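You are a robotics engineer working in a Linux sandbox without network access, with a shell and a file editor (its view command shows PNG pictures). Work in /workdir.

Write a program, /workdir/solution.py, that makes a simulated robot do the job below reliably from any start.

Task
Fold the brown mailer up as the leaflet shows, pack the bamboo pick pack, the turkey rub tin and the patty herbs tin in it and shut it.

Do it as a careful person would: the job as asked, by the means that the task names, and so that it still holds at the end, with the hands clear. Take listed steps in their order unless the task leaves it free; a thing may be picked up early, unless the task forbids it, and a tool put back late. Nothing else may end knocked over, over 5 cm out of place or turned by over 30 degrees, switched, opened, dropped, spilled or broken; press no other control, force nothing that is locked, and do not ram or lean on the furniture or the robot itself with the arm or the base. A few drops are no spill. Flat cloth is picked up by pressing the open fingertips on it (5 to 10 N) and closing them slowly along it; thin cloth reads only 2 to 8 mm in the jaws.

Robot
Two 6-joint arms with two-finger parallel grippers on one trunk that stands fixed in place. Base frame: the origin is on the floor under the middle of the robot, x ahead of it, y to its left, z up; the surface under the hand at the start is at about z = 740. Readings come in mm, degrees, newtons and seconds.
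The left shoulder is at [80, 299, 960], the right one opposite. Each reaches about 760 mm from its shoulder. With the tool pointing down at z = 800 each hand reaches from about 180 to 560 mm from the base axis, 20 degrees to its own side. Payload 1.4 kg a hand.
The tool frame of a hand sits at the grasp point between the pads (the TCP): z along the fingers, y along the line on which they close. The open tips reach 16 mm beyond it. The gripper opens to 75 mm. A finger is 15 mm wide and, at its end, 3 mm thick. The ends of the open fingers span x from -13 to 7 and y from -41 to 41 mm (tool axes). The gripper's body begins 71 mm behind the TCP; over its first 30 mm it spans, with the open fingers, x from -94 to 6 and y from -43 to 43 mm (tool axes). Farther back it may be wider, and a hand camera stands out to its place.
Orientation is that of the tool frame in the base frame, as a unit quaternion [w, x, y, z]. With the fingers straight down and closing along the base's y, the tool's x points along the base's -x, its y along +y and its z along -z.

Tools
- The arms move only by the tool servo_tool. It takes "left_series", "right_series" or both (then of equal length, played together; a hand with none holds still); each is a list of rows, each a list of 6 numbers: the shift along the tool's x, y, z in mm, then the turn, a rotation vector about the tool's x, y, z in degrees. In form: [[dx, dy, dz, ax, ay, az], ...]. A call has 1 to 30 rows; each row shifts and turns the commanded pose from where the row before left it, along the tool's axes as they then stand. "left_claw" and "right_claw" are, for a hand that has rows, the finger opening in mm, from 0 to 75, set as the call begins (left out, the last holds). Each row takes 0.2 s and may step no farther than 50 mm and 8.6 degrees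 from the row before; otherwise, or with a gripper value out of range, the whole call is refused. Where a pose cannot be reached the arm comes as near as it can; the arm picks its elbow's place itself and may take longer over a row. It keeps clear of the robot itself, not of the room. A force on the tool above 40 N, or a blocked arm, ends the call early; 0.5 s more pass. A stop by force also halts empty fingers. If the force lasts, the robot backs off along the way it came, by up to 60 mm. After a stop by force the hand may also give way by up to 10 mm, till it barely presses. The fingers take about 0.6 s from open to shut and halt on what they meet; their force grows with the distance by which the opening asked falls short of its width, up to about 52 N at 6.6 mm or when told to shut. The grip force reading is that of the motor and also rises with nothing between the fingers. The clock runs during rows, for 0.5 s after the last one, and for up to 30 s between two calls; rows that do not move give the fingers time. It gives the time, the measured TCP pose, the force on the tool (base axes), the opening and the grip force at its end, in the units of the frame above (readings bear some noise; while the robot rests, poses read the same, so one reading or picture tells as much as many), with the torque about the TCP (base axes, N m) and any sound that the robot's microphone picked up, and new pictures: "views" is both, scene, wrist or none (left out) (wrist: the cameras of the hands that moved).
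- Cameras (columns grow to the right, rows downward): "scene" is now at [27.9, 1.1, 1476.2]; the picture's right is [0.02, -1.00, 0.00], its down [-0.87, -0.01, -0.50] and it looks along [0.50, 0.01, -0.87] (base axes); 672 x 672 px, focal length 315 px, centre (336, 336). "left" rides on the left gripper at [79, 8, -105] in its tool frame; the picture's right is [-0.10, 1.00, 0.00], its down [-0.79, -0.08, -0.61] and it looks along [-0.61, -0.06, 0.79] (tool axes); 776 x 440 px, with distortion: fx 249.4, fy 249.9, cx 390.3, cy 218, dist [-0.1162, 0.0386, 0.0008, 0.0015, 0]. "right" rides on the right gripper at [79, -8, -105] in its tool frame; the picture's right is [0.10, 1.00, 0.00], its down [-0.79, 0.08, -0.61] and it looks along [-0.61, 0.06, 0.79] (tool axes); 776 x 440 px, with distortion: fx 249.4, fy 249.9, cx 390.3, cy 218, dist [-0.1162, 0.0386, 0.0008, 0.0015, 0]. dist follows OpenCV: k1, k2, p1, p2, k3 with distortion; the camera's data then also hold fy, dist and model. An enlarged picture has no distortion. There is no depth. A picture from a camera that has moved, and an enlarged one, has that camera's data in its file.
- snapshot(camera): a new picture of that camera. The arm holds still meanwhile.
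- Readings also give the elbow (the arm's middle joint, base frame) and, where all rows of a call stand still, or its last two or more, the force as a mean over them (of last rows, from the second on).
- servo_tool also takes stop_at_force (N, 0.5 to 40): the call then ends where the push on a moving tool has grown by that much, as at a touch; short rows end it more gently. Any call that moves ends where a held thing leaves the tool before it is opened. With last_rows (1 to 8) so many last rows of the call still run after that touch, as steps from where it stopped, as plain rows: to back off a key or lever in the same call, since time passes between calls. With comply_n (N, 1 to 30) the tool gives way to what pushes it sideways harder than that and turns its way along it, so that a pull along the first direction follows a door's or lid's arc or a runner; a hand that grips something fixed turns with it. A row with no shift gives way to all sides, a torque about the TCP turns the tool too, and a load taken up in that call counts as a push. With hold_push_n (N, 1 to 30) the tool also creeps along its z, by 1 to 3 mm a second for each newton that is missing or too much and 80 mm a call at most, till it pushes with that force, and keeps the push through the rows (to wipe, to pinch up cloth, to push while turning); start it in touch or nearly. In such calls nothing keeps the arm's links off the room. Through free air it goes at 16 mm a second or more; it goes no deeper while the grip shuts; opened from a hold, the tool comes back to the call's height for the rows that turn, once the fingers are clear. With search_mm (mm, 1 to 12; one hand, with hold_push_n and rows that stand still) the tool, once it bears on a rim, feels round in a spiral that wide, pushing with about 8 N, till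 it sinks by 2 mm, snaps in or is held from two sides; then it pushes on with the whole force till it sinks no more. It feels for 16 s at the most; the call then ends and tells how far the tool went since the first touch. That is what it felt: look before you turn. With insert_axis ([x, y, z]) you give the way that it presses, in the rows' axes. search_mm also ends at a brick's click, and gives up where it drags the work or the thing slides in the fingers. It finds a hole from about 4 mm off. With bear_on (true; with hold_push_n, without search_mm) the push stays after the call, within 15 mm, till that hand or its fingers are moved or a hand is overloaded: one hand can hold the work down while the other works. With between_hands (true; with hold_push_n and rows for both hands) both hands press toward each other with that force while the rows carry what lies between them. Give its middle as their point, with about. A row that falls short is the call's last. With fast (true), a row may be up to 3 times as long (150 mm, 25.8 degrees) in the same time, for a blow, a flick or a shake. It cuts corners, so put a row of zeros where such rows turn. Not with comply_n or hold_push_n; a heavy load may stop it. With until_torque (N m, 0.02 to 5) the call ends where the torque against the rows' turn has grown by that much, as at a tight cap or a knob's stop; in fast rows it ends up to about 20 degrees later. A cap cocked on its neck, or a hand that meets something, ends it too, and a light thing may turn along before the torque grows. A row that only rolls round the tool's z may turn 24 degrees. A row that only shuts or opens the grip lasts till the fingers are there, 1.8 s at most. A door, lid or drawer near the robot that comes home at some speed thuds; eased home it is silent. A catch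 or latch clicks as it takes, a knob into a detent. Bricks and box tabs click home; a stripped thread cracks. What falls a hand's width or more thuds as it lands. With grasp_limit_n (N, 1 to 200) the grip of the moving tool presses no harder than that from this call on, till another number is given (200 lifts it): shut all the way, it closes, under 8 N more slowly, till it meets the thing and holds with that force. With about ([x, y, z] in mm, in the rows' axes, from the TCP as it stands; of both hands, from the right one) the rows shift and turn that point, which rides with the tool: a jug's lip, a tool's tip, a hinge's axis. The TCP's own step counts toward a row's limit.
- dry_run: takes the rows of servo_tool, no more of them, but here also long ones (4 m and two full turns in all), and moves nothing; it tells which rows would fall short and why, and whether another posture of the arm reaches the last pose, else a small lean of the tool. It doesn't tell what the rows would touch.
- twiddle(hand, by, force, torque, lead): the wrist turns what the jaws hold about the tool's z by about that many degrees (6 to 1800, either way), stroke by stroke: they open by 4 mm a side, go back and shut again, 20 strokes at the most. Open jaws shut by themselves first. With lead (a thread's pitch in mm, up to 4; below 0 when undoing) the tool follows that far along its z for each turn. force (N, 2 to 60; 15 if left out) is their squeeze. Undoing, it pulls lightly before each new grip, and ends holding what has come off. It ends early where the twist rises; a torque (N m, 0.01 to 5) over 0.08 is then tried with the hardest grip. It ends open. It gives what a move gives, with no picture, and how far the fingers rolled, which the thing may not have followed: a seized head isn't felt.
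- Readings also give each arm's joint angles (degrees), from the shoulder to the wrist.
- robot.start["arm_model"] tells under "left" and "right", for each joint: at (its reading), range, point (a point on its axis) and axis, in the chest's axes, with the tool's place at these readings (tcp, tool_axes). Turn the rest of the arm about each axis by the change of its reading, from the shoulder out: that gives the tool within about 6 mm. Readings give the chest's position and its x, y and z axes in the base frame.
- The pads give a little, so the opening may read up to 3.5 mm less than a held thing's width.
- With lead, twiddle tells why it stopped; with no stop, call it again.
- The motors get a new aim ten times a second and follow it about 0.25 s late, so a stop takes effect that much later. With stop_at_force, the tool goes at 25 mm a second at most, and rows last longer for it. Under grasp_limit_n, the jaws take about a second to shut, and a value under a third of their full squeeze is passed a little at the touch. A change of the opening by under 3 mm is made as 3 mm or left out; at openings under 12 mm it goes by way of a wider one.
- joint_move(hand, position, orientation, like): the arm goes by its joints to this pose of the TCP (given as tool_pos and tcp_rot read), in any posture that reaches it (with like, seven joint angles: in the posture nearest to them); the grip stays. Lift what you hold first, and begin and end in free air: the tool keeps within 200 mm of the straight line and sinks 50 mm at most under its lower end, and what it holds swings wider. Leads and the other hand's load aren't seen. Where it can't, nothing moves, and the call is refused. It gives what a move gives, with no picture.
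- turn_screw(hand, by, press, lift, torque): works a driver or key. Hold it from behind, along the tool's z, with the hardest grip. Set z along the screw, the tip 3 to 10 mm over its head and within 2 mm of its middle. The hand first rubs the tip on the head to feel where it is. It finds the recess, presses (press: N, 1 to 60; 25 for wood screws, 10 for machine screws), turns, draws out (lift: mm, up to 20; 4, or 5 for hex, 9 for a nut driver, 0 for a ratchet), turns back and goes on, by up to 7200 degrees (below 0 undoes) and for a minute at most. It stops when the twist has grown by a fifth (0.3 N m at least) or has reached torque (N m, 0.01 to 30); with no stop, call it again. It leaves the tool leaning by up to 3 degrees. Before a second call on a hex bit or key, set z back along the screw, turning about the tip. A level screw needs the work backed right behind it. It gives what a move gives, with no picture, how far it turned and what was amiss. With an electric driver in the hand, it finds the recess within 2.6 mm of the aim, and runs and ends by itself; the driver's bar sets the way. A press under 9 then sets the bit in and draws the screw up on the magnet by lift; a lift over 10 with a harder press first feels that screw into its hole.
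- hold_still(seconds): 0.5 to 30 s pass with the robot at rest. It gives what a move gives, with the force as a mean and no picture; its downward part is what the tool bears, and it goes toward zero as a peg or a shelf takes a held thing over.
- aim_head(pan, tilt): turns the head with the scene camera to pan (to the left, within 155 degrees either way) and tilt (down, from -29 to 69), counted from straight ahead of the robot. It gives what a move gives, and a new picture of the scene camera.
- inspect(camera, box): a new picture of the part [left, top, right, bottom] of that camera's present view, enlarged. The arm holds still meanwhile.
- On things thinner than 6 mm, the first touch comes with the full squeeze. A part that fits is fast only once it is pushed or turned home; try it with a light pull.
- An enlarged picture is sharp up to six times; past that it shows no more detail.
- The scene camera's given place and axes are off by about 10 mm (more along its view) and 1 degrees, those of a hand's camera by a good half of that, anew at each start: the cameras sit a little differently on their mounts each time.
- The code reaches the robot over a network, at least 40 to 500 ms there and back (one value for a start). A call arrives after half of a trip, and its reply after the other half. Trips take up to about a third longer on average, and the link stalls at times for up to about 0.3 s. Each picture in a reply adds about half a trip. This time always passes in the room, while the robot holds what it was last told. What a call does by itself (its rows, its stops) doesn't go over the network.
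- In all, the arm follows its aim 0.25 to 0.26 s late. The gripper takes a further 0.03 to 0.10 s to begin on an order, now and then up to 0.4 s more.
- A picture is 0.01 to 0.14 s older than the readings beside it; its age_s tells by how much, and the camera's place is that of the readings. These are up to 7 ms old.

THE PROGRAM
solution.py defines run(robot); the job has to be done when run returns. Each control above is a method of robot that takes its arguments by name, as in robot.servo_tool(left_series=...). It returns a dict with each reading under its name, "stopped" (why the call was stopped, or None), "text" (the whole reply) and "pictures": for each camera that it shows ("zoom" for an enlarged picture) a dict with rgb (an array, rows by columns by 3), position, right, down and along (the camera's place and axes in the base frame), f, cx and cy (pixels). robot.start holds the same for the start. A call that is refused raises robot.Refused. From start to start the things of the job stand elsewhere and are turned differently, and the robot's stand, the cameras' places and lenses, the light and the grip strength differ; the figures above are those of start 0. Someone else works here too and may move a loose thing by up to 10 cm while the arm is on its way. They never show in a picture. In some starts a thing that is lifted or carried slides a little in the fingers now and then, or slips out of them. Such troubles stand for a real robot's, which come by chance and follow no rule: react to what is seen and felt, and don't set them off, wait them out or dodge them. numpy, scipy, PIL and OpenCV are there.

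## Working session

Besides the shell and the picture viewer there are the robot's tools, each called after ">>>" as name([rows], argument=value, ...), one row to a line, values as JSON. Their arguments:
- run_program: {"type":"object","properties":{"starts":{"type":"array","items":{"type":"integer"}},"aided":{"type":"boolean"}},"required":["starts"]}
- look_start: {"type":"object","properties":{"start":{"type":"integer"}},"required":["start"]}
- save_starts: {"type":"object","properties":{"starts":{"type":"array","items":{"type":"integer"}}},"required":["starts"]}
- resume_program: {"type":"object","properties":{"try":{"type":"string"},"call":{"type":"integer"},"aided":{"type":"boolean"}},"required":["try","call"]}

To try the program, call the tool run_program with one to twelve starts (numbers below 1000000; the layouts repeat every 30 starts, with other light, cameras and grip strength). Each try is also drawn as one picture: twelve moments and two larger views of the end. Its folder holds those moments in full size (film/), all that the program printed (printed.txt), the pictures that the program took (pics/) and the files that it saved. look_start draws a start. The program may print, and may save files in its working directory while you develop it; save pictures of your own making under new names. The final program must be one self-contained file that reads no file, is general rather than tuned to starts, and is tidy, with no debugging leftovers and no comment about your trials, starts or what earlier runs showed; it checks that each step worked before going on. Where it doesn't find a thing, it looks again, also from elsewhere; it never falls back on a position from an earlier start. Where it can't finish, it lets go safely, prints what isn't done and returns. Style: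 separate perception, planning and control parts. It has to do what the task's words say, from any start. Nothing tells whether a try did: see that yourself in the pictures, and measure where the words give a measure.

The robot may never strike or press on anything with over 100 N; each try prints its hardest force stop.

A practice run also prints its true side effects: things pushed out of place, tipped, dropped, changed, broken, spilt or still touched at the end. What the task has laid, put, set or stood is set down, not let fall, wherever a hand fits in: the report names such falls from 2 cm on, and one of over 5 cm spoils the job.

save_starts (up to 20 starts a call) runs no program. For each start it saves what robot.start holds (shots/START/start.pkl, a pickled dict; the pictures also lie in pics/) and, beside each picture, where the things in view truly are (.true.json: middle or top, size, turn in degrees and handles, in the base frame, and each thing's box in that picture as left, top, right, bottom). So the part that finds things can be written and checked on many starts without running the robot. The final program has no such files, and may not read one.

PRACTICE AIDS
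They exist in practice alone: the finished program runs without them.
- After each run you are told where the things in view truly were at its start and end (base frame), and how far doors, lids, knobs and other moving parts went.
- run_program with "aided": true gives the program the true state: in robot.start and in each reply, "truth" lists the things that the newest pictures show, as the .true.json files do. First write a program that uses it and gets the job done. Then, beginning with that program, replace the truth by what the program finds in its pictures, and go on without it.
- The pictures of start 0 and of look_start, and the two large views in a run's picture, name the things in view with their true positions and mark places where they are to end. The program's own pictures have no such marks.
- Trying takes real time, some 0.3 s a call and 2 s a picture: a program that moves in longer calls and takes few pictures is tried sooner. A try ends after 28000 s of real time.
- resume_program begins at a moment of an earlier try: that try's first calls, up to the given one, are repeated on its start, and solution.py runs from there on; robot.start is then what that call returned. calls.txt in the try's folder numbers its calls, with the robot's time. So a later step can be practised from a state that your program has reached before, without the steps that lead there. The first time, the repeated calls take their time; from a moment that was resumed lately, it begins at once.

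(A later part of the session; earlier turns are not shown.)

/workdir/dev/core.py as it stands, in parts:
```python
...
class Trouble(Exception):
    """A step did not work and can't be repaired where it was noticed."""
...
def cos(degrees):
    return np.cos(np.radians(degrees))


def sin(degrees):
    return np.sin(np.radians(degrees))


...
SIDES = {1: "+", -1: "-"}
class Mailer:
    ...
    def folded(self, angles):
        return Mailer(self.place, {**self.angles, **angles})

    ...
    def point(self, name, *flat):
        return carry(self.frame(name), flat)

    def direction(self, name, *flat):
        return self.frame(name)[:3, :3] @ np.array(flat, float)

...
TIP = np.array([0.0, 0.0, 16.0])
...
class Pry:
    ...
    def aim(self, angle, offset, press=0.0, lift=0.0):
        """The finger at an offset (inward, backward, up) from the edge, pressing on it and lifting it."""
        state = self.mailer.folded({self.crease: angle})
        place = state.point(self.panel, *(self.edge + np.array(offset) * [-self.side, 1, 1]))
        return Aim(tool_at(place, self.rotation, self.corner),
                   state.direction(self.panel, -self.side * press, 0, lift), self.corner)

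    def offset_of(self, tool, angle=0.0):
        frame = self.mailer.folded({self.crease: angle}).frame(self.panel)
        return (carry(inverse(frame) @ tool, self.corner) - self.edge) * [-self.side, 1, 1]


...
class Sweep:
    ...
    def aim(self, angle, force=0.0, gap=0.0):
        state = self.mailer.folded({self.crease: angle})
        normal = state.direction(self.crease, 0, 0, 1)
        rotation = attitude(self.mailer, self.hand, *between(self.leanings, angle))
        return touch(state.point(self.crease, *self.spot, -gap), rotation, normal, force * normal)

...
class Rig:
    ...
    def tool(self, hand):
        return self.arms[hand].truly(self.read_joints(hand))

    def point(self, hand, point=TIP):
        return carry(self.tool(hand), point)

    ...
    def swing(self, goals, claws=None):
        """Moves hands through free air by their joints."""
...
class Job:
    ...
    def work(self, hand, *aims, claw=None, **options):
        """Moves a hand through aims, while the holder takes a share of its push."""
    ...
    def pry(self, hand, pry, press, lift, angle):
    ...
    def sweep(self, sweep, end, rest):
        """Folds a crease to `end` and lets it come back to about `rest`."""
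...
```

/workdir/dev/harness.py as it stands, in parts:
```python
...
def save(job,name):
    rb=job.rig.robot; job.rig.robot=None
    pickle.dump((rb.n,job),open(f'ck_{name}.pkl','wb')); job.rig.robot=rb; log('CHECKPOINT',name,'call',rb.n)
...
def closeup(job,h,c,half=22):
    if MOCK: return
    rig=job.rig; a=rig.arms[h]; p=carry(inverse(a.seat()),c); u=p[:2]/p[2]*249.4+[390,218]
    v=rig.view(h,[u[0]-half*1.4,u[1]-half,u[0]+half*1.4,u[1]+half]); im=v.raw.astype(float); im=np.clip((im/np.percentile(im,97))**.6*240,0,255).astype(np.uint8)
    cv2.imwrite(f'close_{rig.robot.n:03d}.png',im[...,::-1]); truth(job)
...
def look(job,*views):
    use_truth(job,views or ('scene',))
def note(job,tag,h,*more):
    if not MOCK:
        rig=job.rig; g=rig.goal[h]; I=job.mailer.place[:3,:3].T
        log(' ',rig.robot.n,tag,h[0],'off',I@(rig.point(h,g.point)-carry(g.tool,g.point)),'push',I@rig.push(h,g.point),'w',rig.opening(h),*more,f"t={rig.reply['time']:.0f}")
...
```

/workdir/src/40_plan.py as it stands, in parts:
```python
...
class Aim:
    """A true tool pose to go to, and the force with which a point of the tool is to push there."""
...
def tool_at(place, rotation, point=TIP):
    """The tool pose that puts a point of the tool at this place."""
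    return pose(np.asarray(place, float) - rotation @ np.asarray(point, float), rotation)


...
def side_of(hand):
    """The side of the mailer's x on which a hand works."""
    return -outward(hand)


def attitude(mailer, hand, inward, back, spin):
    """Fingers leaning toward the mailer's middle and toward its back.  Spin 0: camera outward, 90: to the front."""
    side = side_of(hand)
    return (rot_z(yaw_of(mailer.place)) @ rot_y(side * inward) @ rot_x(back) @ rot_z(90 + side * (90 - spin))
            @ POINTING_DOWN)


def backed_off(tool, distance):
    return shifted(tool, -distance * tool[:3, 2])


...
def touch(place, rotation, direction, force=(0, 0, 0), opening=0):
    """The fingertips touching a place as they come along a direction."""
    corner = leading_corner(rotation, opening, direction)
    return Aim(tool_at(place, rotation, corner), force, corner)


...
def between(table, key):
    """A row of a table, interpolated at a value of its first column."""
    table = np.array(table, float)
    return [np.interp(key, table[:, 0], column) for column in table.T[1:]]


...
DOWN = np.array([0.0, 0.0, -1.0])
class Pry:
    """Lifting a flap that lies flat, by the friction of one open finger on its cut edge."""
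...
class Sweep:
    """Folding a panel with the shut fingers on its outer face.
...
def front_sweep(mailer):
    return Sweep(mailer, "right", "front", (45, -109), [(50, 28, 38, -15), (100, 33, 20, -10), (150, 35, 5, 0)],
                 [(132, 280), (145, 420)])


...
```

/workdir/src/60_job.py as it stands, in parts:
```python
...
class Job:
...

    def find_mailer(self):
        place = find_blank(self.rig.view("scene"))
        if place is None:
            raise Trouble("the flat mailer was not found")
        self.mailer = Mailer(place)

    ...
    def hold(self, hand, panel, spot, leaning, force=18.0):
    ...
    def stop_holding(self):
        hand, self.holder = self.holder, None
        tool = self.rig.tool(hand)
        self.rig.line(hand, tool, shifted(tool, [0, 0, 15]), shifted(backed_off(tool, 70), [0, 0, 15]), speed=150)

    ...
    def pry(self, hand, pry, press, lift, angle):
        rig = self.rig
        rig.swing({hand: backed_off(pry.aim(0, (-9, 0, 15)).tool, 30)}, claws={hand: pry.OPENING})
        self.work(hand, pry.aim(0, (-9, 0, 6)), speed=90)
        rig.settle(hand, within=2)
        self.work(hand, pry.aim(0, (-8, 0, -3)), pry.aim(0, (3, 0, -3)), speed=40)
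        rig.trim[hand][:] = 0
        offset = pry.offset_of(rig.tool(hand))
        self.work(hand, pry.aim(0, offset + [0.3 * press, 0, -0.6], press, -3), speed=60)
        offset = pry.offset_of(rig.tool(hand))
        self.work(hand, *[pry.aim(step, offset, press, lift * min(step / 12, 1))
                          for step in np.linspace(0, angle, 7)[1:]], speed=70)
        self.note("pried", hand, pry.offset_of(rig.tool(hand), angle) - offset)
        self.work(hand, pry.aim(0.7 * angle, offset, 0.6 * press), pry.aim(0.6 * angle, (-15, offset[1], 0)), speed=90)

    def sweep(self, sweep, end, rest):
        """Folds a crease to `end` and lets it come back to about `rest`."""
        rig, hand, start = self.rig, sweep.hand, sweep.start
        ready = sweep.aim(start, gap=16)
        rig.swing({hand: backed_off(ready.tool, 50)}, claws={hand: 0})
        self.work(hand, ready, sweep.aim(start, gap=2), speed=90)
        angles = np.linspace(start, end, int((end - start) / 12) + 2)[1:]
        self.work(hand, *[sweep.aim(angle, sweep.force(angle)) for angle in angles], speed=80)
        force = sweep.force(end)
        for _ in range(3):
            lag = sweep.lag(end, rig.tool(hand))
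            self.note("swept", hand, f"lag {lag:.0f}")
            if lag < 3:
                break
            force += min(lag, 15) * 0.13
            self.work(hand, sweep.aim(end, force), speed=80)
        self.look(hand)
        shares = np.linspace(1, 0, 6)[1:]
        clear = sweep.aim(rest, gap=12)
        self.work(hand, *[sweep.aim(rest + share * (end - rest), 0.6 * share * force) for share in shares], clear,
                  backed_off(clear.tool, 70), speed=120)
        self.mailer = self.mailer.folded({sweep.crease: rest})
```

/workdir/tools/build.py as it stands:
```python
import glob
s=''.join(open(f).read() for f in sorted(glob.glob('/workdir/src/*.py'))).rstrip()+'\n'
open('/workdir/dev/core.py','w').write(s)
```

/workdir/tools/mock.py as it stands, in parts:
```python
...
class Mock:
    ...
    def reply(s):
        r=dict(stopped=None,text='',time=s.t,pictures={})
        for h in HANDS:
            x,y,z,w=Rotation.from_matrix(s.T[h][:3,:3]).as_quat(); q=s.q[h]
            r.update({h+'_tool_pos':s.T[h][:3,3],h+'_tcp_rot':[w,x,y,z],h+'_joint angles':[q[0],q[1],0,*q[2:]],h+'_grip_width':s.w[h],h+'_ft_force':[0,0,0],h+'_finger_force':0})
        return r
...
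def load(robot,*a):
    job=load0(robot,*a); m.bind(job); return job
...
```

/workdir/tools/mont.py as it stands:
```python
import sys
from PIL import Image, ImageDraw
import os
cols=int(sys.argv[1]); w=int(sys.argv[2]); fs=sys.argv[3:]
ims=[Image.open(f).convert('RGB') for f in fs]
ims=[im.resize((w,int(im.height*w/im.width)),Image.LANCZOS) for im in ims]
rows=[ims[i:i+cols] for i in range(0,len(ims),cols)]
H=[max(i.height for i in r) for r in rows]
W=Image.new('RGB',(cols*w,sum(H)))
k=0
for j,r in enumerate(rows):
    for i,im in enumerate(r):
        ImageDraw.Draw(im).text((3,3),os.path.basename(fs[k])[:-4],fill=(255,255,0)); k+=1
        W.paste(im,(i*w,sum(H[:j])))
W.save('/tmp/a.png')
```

View /tmp/a.png

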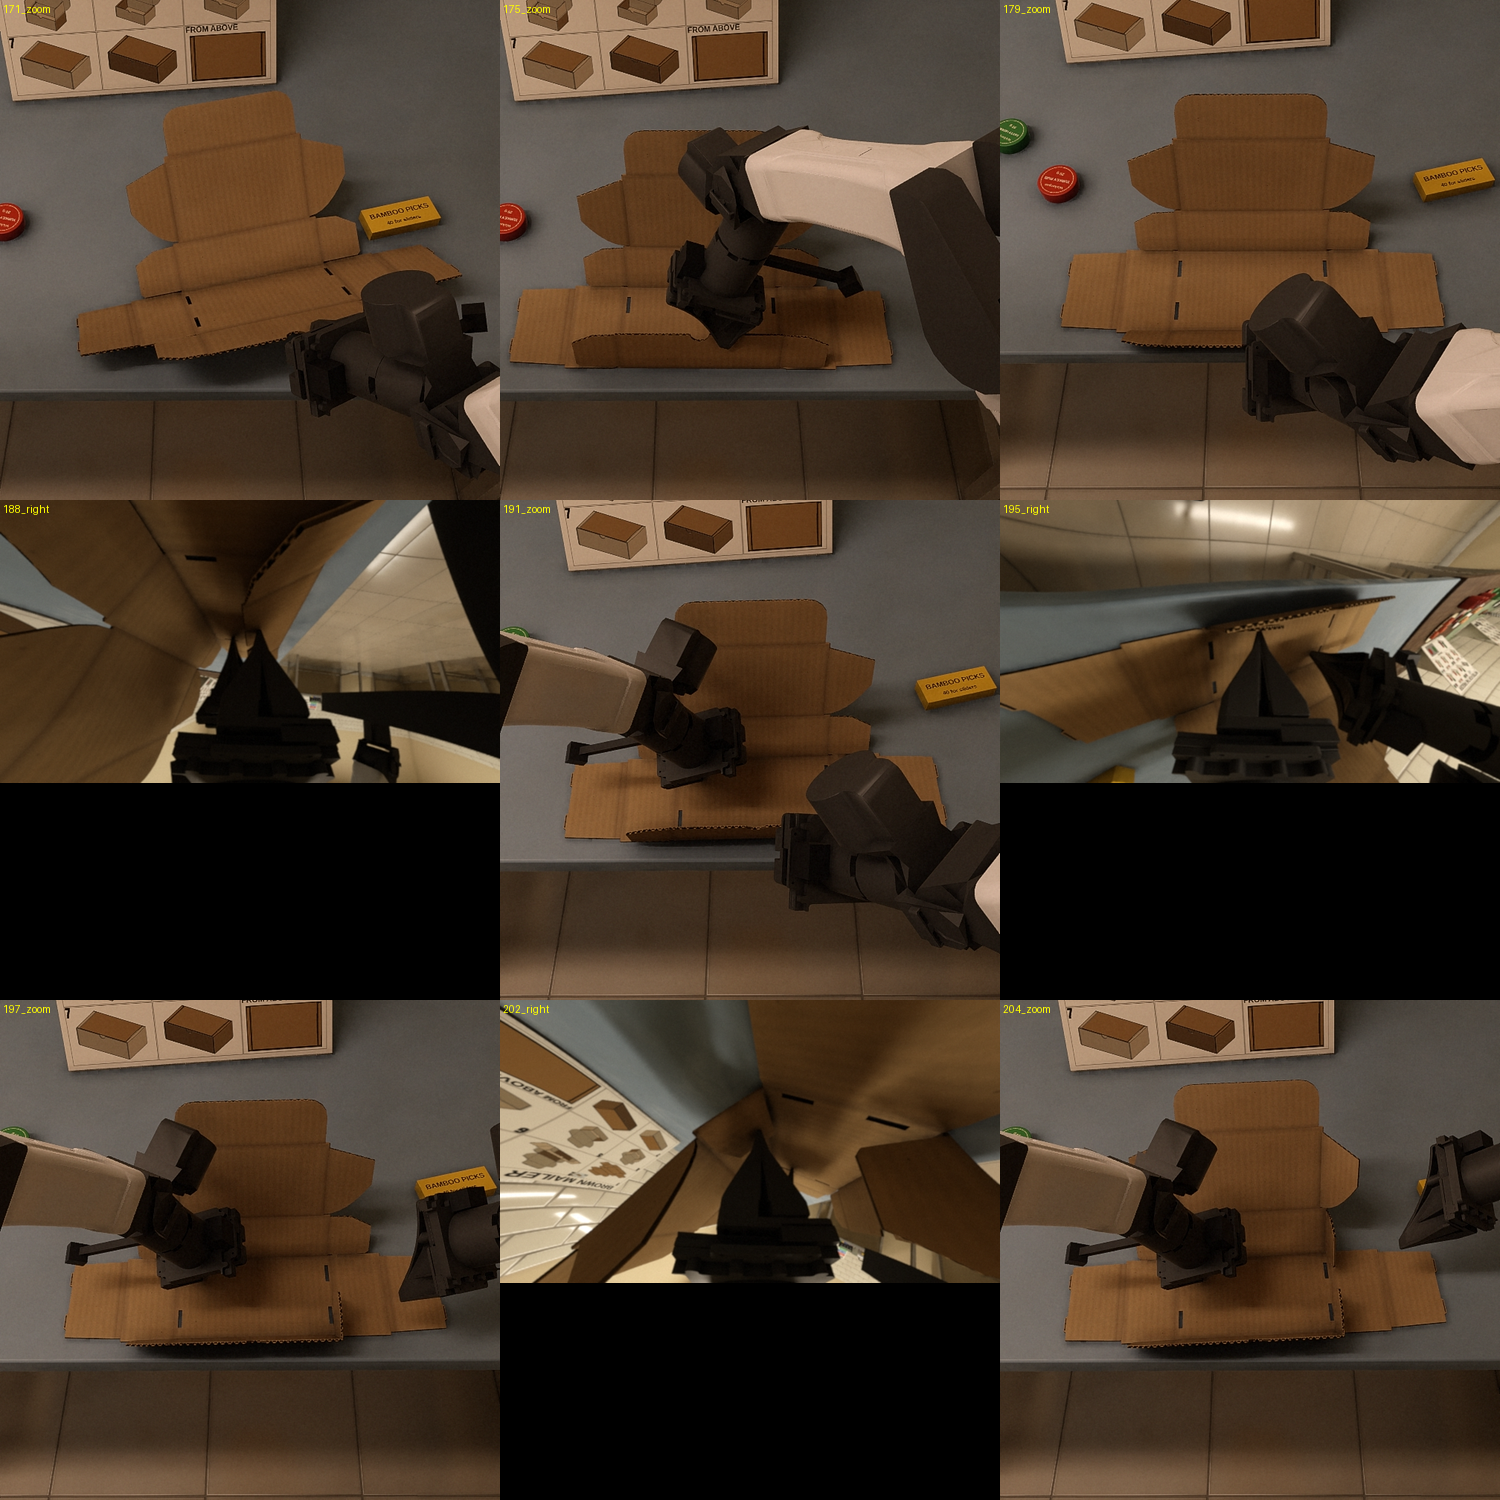

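```bash
cd /workdir; python3 - <<'EOF'
p=open('src/40_plan.py').read()
p=p.rstrip()+'''


def back_sweep(mailer, hand):
    return Sweep(mailer, hand, "back", (86, 108), [(55, 55, 0, 90), (90, 48, 0, 90)], [(132, 280), (145, 420)])


class Roll:
    """Raising a side wall, rolling its inner wall over the ears, and pinching the two together."""

    OPENING = 75.0
    REACH = 22.0

    def __init__(self, mailer, hand):
        self.mailer, self.hand, self.side = mailer, hand, side_of(hand)
        self.outer, self.rim, self.inner = (kind + SIDES[self.side] for kind in ("outer", "rim", "inner"))
        self.far_finger = np.array([0.0, self.side * (self.OPENING / 2 + 1.5), TIP[2]])

    def state(self, raised, rolled=0.0):
        return self.mailer.folded({self.outer: raised, self.rim: rolled / 2, self.inner: rolled / 2})

    def raising(self, angle, force=0.0, gap=0.0):
        """The shut fingers under the end of the inner wall."""
        state, slope = self.state(angle), max(angle, 62.0)
        along = self.mailer.direction("floor", self.side * cos(slope), 0, sin(slope))
        normal = self.mailer.direction("floor", -self.side * sin(slope), 0, cos(slope))
        place = state.point(self.inner, self.side * 230.2, 0, 0) - self.REACH * along - gap * normal
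        push = state.direction(self.inner, -self.side * np.tan(np.radians(max(slope - angle - 20, 0))), 0, 1)
        return touch(place, attitude(self.mailer, self.hand, *between([(45, 40, 10), (90, 25, 18)], angle), 90), normal,
                     force * push)

    def rolling(self, angle, force):
        """The far one of the open fingers on the inner wall, with the outer wall upright."""
        state = self.state(90, angle)
        rotation = attitude(self.mailer, self.hand, *between([(45, 10), (90, 0)], angle), 20, 90)
        return Aim(tool_at(state.point(self.inner, self.side * 208, 0, -1), rotation, self.far_finger),
                   force * state.direction(self.inner, 0, 0, 1), self.far_finger)

    def straddling(self, height, force=0.0, out=0.0):
        """The fingers on both sides of the double wall."""
        self.state(90, 150)
        place = self.mailer.point("floor", self.side * (95 + out), 0, height)
        return Aim(tool_at(place, attitude(self.mailer, self.hand, 0, 20, 90)), force * DOWN)


'''
open('src/40_plan.py','w').write(p)
EOF
cat > solution.py <<'EOF'
import sys; sys.path.insert(0,'/workdir/dev')
from harness import *
def side(job,h):
    rig=job.rig; S=SIDES[side_of(h)]
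    job.pry(h,Pry(job.mailer,h,'outer'+S,'inner'+S,(230.2,0),0),4.0,2.0,42)
    job.mailer=job.mailer.folded({'outer'+S:18}); job.look()
    a=job.mailer.angles['outer'+S]
    if a<8: raise Trouble('pry')
    r=Roll(job.mailer,h); a=min(a+job.mailer.angles['rim'+S]/2+job.mailer.angles['inner'+S]/2,60)
    job.work(h,r.raising(a,gap=30),claw=0); job.work(h,r.raising(a,gap=3),*[r.raising(v,1.8*min((v-a)/20,1)) for v in np.linspace(a,90,7)[1:]],speed=80); job.note('raised',h); job.look()
    job.work(h,r.rolling(45,3.8),claw=75,wait=2); job.note('open',h); job.look()
    job.work(h,*[r.rolling(v,3.8) for v in (60,75,90)],speed=60); job.note('90',h); job.look()
    job.work(h,*[r.rolling(v,3.8) for v in (105,120)],r.straddling(32,4,6),r.straddling(18,3),speed=60); job.note('down',h); job.look()
    save(job,'down'+S)
    job.work(h,r.straddling(18,1),claw=0,grasp_limit_n=40,wait=6); job.note('pinch',h,rig.reply[h+'_finger_force']); job.look(h,'scene')
    job.work(h,r.straddling(18),claw=40,wait=2); job.work(h,r.straddling(90),r.straddling(120,out=120)); job.mailer=r.state(90,180); job.look()
@quiet
def run(robot):
    job=load(robot,40,'ears1'); rig=job.rig; h='right'
    job.mailer=job.mailer.folded({'wing+':25})
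    f=front_sweep(job.mailer); f.torques=[(0,100)]; job.sweep(f,90,75); job.look()
    f=back_sweep(job.mailer,h); f.torques=[(0,120)]; job.sweep(f,90,70); job.look(); save(job,'walls')
    side(job,h); save(job,'side1')
EOF
python3 tools/build.py; python3 tools/mock.py
```

```text
168 run:21>sweep:1046 r:front_ear+=-1f- r:front=5f+
169 run:21>sweep:1047 r:front=5f-
170 run:21>sweep:1049 r:front=5f-
171 run:21>sweep:1061 r:front=6f-
172 run:22>sweep:1046 r:lid=-1f- r:tuck=-2f+ r:wing+=-2f- GAP=24
173 run:22>sweep:1047 r:wing+=-1rail r:back=3f+ r:back_ear+=4f+
174 run:22>sweep:1049 r:back=4f+ r:back_ear+=6f+ r:wing+=-0rail l:wing-=-2rail l:lid=-2rail
175 run:22>sweep:1061 r:back=4f+ r:back_ear+=6f+ r:wing+=0f+ l:lid=6rail l:wing-=1rail
183 run:23>side:10 r:inner+=-2f+
186 run:23>side:13 r:outer+=4f- r:rim+=-1f- r:inner+=-1f-
187 run:23>side:15 r:back_ear+=4f- r:front_ear+=-1f-
mock ok 46 s
```

```bash
cd /workdir; python3 - <<'EOF'
p=open('src/40_plan.py').read()
p=p.replace('def backed_off(','''def beside(mailer, hand):
    """Where a hand waits between two jobs on its side of the mailer."""
    return tool_at(mailer.point("floor", side_of(hand) * 265, -30, 135), attitude(mailer, hand, 25, 12, 45))


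def backed_off(''')
open('src/40_plan.py','w').write(p)
s=open('src/60_job.py').read()
s=s.replace('''        self.mailer = self.mailer.folded({sweep.crease: rest})
''','''        self.mailer = self.mailer.folded({sweep.crease: rest})
        self.stand_by(hand)
''').replace('''    def find_mailer(''','''    def stand_by(self, hand):
        self.rig.swing({hand: beside(self.mailer, hand)})

    def find_mailer(''')
open('src/60_job.py','w').write(s)
s=open('solution.py').read()
s=s.replace("    f=front_sweep","    job.stand_by(h); job.stop_holding(); job.hold('left','floor',(65,0),(22,20,0))\n    f=front_sweep")
open('solution.py','w').write(s)
EOF
python3 tools/build.py; python3 tools/mock.py
```

```text
169 run:21>stop_holding:1023 l:floor=-2f- l:outer-=-2f- l:table=-31f+ l:front=1rail l:front_ear-=-2rail
174 run:22>sweep:1055 r:front=5f-
175 run:22>sweep:1057 r:front=5f- l:front=1rail l:front_ear-=5rail GAP=11
176 run:22>sweep:1069 l:front=0rail l:front_ear-=5rail r:front=6f- GAP=11
179 run:23>sweep:1055 r:wing+=-1rail l:front=2rail l:front_ear-=5rail r:back=3f+ r:back_ear+=4f+
180 run:23>sweep:1057 r:back=4f+ r:back_ear+=6f+ r:wing+=-0rail l:front=2rail l:front_ear-=5rail
181 run:23>sweep:1069 r:back=4f+ r:back_ear+=6f+ r:wing+=0f+ l:front=2rail l:front_ear-=5rail
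184 run:24>side:5>pry:1038 l:front=2rail l:front_ear-=5rail
185 run:24>side:5>pry:1040 l:front=2rail l:front_ear-=5rail
186 run:24>side:5>pry:1043 l:front=2rail l:front_ear-=5rail
187 run:24>side:5>pry:1045 l:front=2rail l:front_ear-=5rail
188 run:24>side:5>pry:1048 l:front=2rail l:front_ear-=5rail
189 run:24>side:10 l:front=2rail l:front_ear-=5rail
190 run:24>side:10 r:inner+=-2f+ l:front=2rail l:front_ear-=5rail
191 run:24>side:11 l:front=2rail l:front_ear-=5rail
192 run:24>side:12 l:front=2rail l:front_ear-=5rail
193 run:24>side:13 l:front=2rail l:front_ear-=5rail r:outer+=4f- r:rim+=-1f- r:inner+=-1f- GAP=20
194 run:24>side:15 r:back_ear+=4f- r:front_ear+=-1f- l:front=2rail l:front_ear-=5rail
195 run:24>side:16 l:front=2rail l:front_ear-=5rail
196 run:24>side:16 l:front=2rail l:front_ear-=5rail
mock ok 57 s
```

```bash
cd /workdir; sed -i 's/(65,0),(22,20,0)/(68,2),(18,14,0)/' solution.py; python3 tools/mock.py | cut -c1-150
```

```text
169 run:21>stop_holding:1023 l:floor=-2f- l:outer-=-2f- l:table=-31f+ l:front=1rail l:front_ear-=-2rail
174 run:22>sweep:1055 r:front=5f-
175 run:22>sweep:1057 r:front=5f- GAP=13
176 run:22>sweep:1069 r:front=6f- GAP=15
179 run:23>sweep:1055 r:wing+=-1rail r:back=3f+ r:back_ear+=4f+
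180 run:23>sweep:1057 r:back=4f+ r:back_ear+=6f+ r:wing+=-0rail
181 run:23>sweep:1069 r:back=4f+ r:back_ear+=6f+ r:wing+=0f+
190 run:24>side:10 r:inner+=-2f+
192 run:24>side:12  GAP=22
193 run:24>side:13 r:outer+=4f- r:rim+=-1f- r:inner+=-1f- GAP=16
194 run:24>side:15 r:back_ear+=4f- r:front_ear+=-1f-
mock ok 57 s
```

>>> resume_program(try="040_start14", call=167, aided=true)

```text
start 14: the program ran to its end; ended at 305 s after 28 calls; force stops 0; side effects: kit is still touched; picture: runs/041_start14/film.png
truly, at the start (base frame, mm): brown mailer middle [439.0, 76.0, 741.0], turned -91.0 degrees; bamboo pick pack middle [556.0, -266.0, 749.0], turned -41.0 degrees; brown mailer inside top [443.0, 76.0, 743.0], turned -91.0 degrees; turkey rub tin middle [604.0, 272.0, 750.0], turned 77.0 degrees; patty herbs tin middle [692.0, 356.0, 750.0], turned 65.0 degrees; brown mailer right front ear middle [350.0, -42.0, 741.0], turned to -0.0 degrees (shut 90.0, open 0.0); brown mailer left inner wall middle [444.0, 275.0, 741.0], turned to 0.0 degrees (shut 90.0, open 0.0); brown mailer left front ear middle [356.0, 198.0, 741.0], turned to -0.0 degrees (shut 90.0, open 0.0); brown mailer left wall top middle [443.0, 241.0, 741.0], turned to 0.0 degrees (shut 90.0, open 0.0); brown mailer right inner wall middle [434.0, -123.0, 741.0], turned to 0.0 degrees (shut 90.0, open 0.0); brown mailer right wall top middle [435.0, -89.0, 741.0], turned to 0.0 degrees (shut 90.0, open 0.0); brown mailer left outer wall middle [443.0, 206.0, 741.0], turned to -0.0 degrees (shut 90.0, open 0.0); brown mailer right outer wall middle [436.0, -54.0, 741.0], turned to -0.0 degrees (shut 90.0, open 0.0); brown mailer front wall middle [352.0, 78.0, 741.0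], turned to -0.0 degrees (shut 90.0, open 0.0); brown mailer left back ear middle [529.0, 194.0, 741.0], turned to 0.0 degrees (shut 90.0, open 0.0); brown mailer right back ear middle [523.0, -46.0, 741.0], turned to 0.0 degrees (shut 90.0, open 0.0)
truly, at the end (base frame, mm): brown mailer middle [449.0, 8.0, 741.0], turned -87.0 degrees; bamboo pick pack middle [609.0, -267.0, 749.0], turned -75.0 degrees; brown mailer inside top [453.0, 9.0, 743.0], turned -87.0 degrees; patty herbs tin middle [692.0, 356.0, 750.0], turned 65.0 degrees; brown mailer left outer wall middle [442.0, 138.0, 742.0], turned to 0.5 degrees (shut 90.0, open 0.0); brown mailer left back ear middle [505.0, 131.0, 771.0], turned to -0.5 degrees (shut 90.0, open 0.0); brown mailer right inner wall middle [459.0, -191.0, 743.0], turned to -1.6 degrees (shut 90.0, open 0.0); brown mailer left front ear middle [379.0, 125.0, 771.0], turned to -1.0 degrees (shut 90.0, open 0.0); brown mailer back wall middle [511.0, 11.0, 773.0], turned to 79.0 degrees (shut 90.0, open 0.0); brown mailer front wall middle [385.0, 5.0, 772.0], turned to 76.2 degrees (shut 90.0, open 0.0); brown mailer right wall top middle [457.0, -156.0, 742.0], turned to 2.8 degrees (shut 90.0, open 0.0); brown mailer left wall top middle [440.0, 173.0, 742.0], turned to 0.4 degrees (shut 90.0, open 0.0); brown mailer right outer wall middle [455.0, -122.0, 742.0], turned to 0.2 degrees (shut 90.0, open 0.0); brown mailer left lid wing middle [512.0, 122.0, 859.0], turned to 7.6 degrees (shut 90.0, open 0.0); brown mailer left inner wall middle [439.0, 207.0, 743.0], turned to 0.0 degrees (shut 90.0, open 0.0); brown mailer right lid wing middle [509.0, -92.0, 860.0], turned to 45.3 degrees (shut 90.0, open 0.0)
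truly, parts that move: brown mailer right front ear turns from 90 (shut) to 0 (open) degrees: -0 at the start, -13.9 to 172 on the way, 89.8 at the end; brown mailer left inner wall turns from 90 (shut) to 0 (open) degrees: 0 at the start, 0 to 0 on the way, 0 at the end; brown mailer left front ear turns from 90 (shut) to 0 (open) degrees: -0 at the start, -13.9 to 1.3 on the way, -1 at the end; brown mailer left wall top turns from 90 (shut) to 0 (open) degrees: 0 at the start, 0 to 0.4 on the way, 0.4 at the end; brown mailer right inner wall turns from 90 (shut) to 0 (open) degrees: 0 at the start, -1.6 to 0.1 on the way, -1.6 at the end; brown mailer right wall top turns from 90 (shut) to 0 (open) degrees: 0 at the start, 0 to 2.8 on the way, 2.8 at the end; brown mailer left outer wall turns from 90 (shut) to 0 (open) degrees: -0 at the start, -0 to 2.4 on the way, 0.5 at the end; brown mailer right outer wall turns from 90 (shut) to 0 (open) degrees: -0 at the start, -0 to 0.5 on the way, 0.2 at the end
```

```bash
cd /workdir; cat runs/$(ls runs|tail -1)/log.txt
```

```text
  172 hold l off [ 0.1 -5.6 -4.1] push [ -0.6  -0.2 -15.4] w 0.0 t=271
  175 swept r off [ 1.5 -0.9 -0.2] push [-0.7  1.7 -1. ] w 0.0 lag 1 t=276
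   T 176 [435.    2.4] -87.7  front=87 front_ear+=90 front_ear-=-1 back=58 back_ear+=86 wing-=8
   T 179 [435.2   2.4] -87.6  front_ear-=-1 front=76 back=58 wing-=8 lid=9 front_ear+=90
  182 swept r off [ 1.5 -1.   3.3] push [-0.6 -1.3 -0.9] w 0.0 lag -1 t=287
   T 183 [435.    2.4] -87.7  back_ear+=86 wing+=45 front_ear-=-1 back=88 front=76 front_ear+=90 lid=7
   T 186 [434.9   2.6] -87.7  front_ear-=-1 back=79 front=76 wing-=8 lid=7 front_ear+=90 back_ear+=86
CHECKPOINT walls call 186
  193 pried r off [-16.8  -1.2  -0.7] push [-1.1 -0.3  0.2] w 30.0 [12.9 -1.2 10.8] t=303
   T 195 [435.    2.4] -87.7  inner+=-2 front_ear-=-1 back=79 front=76 rim+=3 wing-=8
EXC ['solution.py:24', 'solution.py:8'] Trouble('pry')
```

```bash
cd /workdir; python3 - <<'EOF'
s=open('src/60_job.py').read()
s=s.replace('''        offset = pry.offset_of(rig.tool(hand))
        self.work(hand, pry.aim(0, offset + [0.3''','''        offset = pry.offset_of(rig.tool(hand))
        self.note("touched", hand, offset)
        self.work(hand, pry.aim(0, offset + [0.3''')
s=s.replace('''        offset = pry.offset_of(rig.tool(hand))
        self.work(hand, *[pry''','''        offset = pry.offset_of(rig.tool(hand))
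        self.note("engaged", hand, offset)
        self.work(hand, *[pry''')
open('src/60_job.py','w').write(s)
s=open('solution.py').read()
s=s[:s.index("    job=load(")]+'''    job=load(robot,41,'walls'); rig=job.rig; h='right'
    n0=Job.note
    def note(job,tag,h,*a):
        n0(job,tag,h,*a)
        if tag in('touched','engaged','pried'): closeup(job,h,np.array([0,-15,17.]),30)
    Job.note=note
    side(job,h); save(job,'side1')
'''
open('solution.py','w').write(s)
EOF
python3 tools/build.py; python3 tools/mock.py | tail -1
```

```text
mock ok 28 s
```

>>> resume_program(try="041_start14", call=186, aided=true)

```text
start 14: the program ran to its end; ended at 304 s after 11 calls; force stops 0; side effects: kit is still touched; picture: runs/042_start14/film.png
truly, at the start (base frame, mm): brown mailer middle [439.0, 76.0, 741.0], turned -91.0 degrees; bamboo pick pack middle [556.0, -266.0, 749.0], turned -41.0 degrees; brown mailer inside top [443.0, 76.0, 743.0], turned -91.0 degrees; turkey rub tin middle [604.0, 272.0, 750.0], turned 77.0 degrees; patty herbs tin middle [692.0, 356.0, 750.0], turned 65.0 degrees; brown mailer right front ear middle [350.0, -42.0, 741.0], turned to -0.0 degrees (shut 90.0, open 0.0); brown mailer left inner wall middle [444.0, 275.0, 741.0], turned to 0.0 degrees (shut 90.0, open 0.0); brown mailer left front ear middle [356.0, 198.0, 741.0], turned to -0.0 degrees (shut 90.0, open 0.0); brown mailer left wall top middle [443.0, 241.0, 741.0], turned to 0.0 degrees (shut 90.0, open 0.0); brown mailer right inner wall middle [434.0, -123.0, 741.0], turned to 0.0 degrees (shut 90.0, open 0.0); brown mailer right wall top middle [435.0, -89.0, 741.0], turned to 0.0 degrees (shut 90.0, open 0.0); brown mailer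 left outer wall middle [443.0, 206.0, 741.0], turned to -0.0 degrees (shut 90.0, open 0.0); brown mailer right outer wall middle [436.0, -54.0, 741.0], turned to -0.0 degrees (shut 90.0, open 0.0); brown mailer front wall middle [352.0, 78.0, 741.0], turned to -0.0 degrees (shut 90.0, open 0.0); brown mailer left back ear middle [529.0, 194.0, 741.0], turned to 0.0 degrees (shut 90.0, open 0.0); brown mailer right back ear middle [523.0, -46.0, 741.0], turned to 0.0 degrees (shut 90.0, open 0.0)
truly, at the end (base frame, mm): brown mailer middle [449.0, 8.0, 741.0], turned -87.0 degrees; bamboo pick pack middle [609.0, -267.0, 749.0], turned -75.0 degrees; brown mailer inside top [453.0, 9.0, 743.0], turned -87.0 degrees; patty herbs tin middle [692.0, 356.0, 750.0], turned 65.0 degrees; brown mailer left outer wall middle [442.0, 138.0, 742.0], turned to 0.5 degrees (shut 90.0, open 0.0); brown mailer right inner wall middle [459.0, -191.0, 743.0], turned to -1.3 degrees (shut 90.0, open 0.0); brown mailer left back ear middle [505.0, 131.0, 771.0], turned to -0.5 degrees (shut 90.0, open 0.0); brown mailer left front ear middle [379.0, 125.0, 771.0], turned to -1.0 degrees (shut 90.0, open 0.0); brown mailer back wall middle [511.0, 11.0, 773.0], turned to 78.9 degrees (shut 90.0, open 0.0); brown mailer front wall middle [385.0, 5.0, 772.0], turned to 76.2 degrees (shut 90.0, open 0.0); brown mailer right wall top middle [457.0, -156.0, 742.0], turned to 0.6 degrees (shut 90.0, open 0.0); brown mailer left wall top middle [440.0, 173.0, 742.0], turned to 0.4 degrees (shut 90.0, open 0.0); brown mailer right outer wall middle [455.0, -122.0, 742.0], turned to 0.8 degrees (shut 90.0, open 0.0); brown mailer left lid wing middle [512.0, 122.0, 859.0], turned to 7.6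 degrees (shut 90.0, open 0.0); brown mailer left inner wall middle [439.0, 207.0, 743.0], turned to 0.0 degrees (shut 90.0, open 0.0); brown mailer right lid wing middle [509.0, -92.0, 860.0], turned to 45.3 degrees (shut 90.0, open 0.0)
truly, parts that move: brown mailer right front ear turns from 90 (shut) to 0 (open) degrees: -0 at the start, -0 to 89.8 on the way, 89.8 at the end; brown mailer left inner wall turns from 90 (shut) to 0 (open) degrees: 0 at the start, 0 to 0 on the way, 0 at the end; brown mailer left front ear turns from 90 (shut) to 0 (open) degrees: -0 at the start, -1.1 to -0 on the way, -1 at the end; brown mailer left wall top turns from 90 (shut) to 0 (open) degrees: 0 at the start, 0 to 0.4 on the way, 0.4 at the end; brown mailer right inner wall turns from 90 (shut) to 0 (open) degrees: 0 at the start, -1.3 to 0.1 on the way, -1.3 at the end; brown mailer right wall top turns from 90 (shut) to 0 (open) degrees: 0 at the start, 0 to 0.6 on the way, 0.6 at the end; brown mailer left outer wall turns from 90 (shut) to 0 (open) degrees: -0 at the start, -0 to 0.7 on the way, 0.5 at the end; brown mailer right outer wall turns from 90 (shut) to 0 (open) degrees: -0 at the start, -0 to 0.8 on the way, 0.8 at the end
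```

```bash
cd /workdir; D=runs/$(ls runs|tail -1); cat $D/log.txt; python3 tools/mont.py 3 450 $D/close*.png
```

```text
  190 touched r off [ 4.3 -0.1  2.6] push [-1.2  0.4 -2. ] w 30.0 [-1.3 -0.1 -0.4] t=298
   T 191 box [449.0, 8.0, 741.0] -87 tilt 0 low=1 lfe=-1 bw=79 fw=76 llw=8 rbe=86 
  192 engaged r off [-3.2 -0.6  0.7] push [-3.7 -0.1 -3. ] w 30.2 [ 3.  -0.6 -0.3] t=299
   T 193 box [449.0, 8.0, 741.0] -87 tilt 0 low=1 lfe=-1 bw=79 fw=76 llw=8 rbe=86 rfe=90 
  194 pried r off [-18.3  -2.3  -1.3] push [-0.8 -0.3  0.6] w 30.0 [14.4 -2.3 11.3] t=302
   T 195 box [449.0, 8.0, 741.0] -87 tilt 0 lfe=-1 rlw=45 bw=79 fw=76 rwt=1 rbe=86 rfe=90 riw=-1 row=1 
   T 197 [435.    2.4] -87.7  inner+=-1 front_ear-=-1 back=79 front=76 outer+=1 wing-=8 wing+=45
EXC ['solution.py:25', 'solution.py:8'] Trouble('pry')
```

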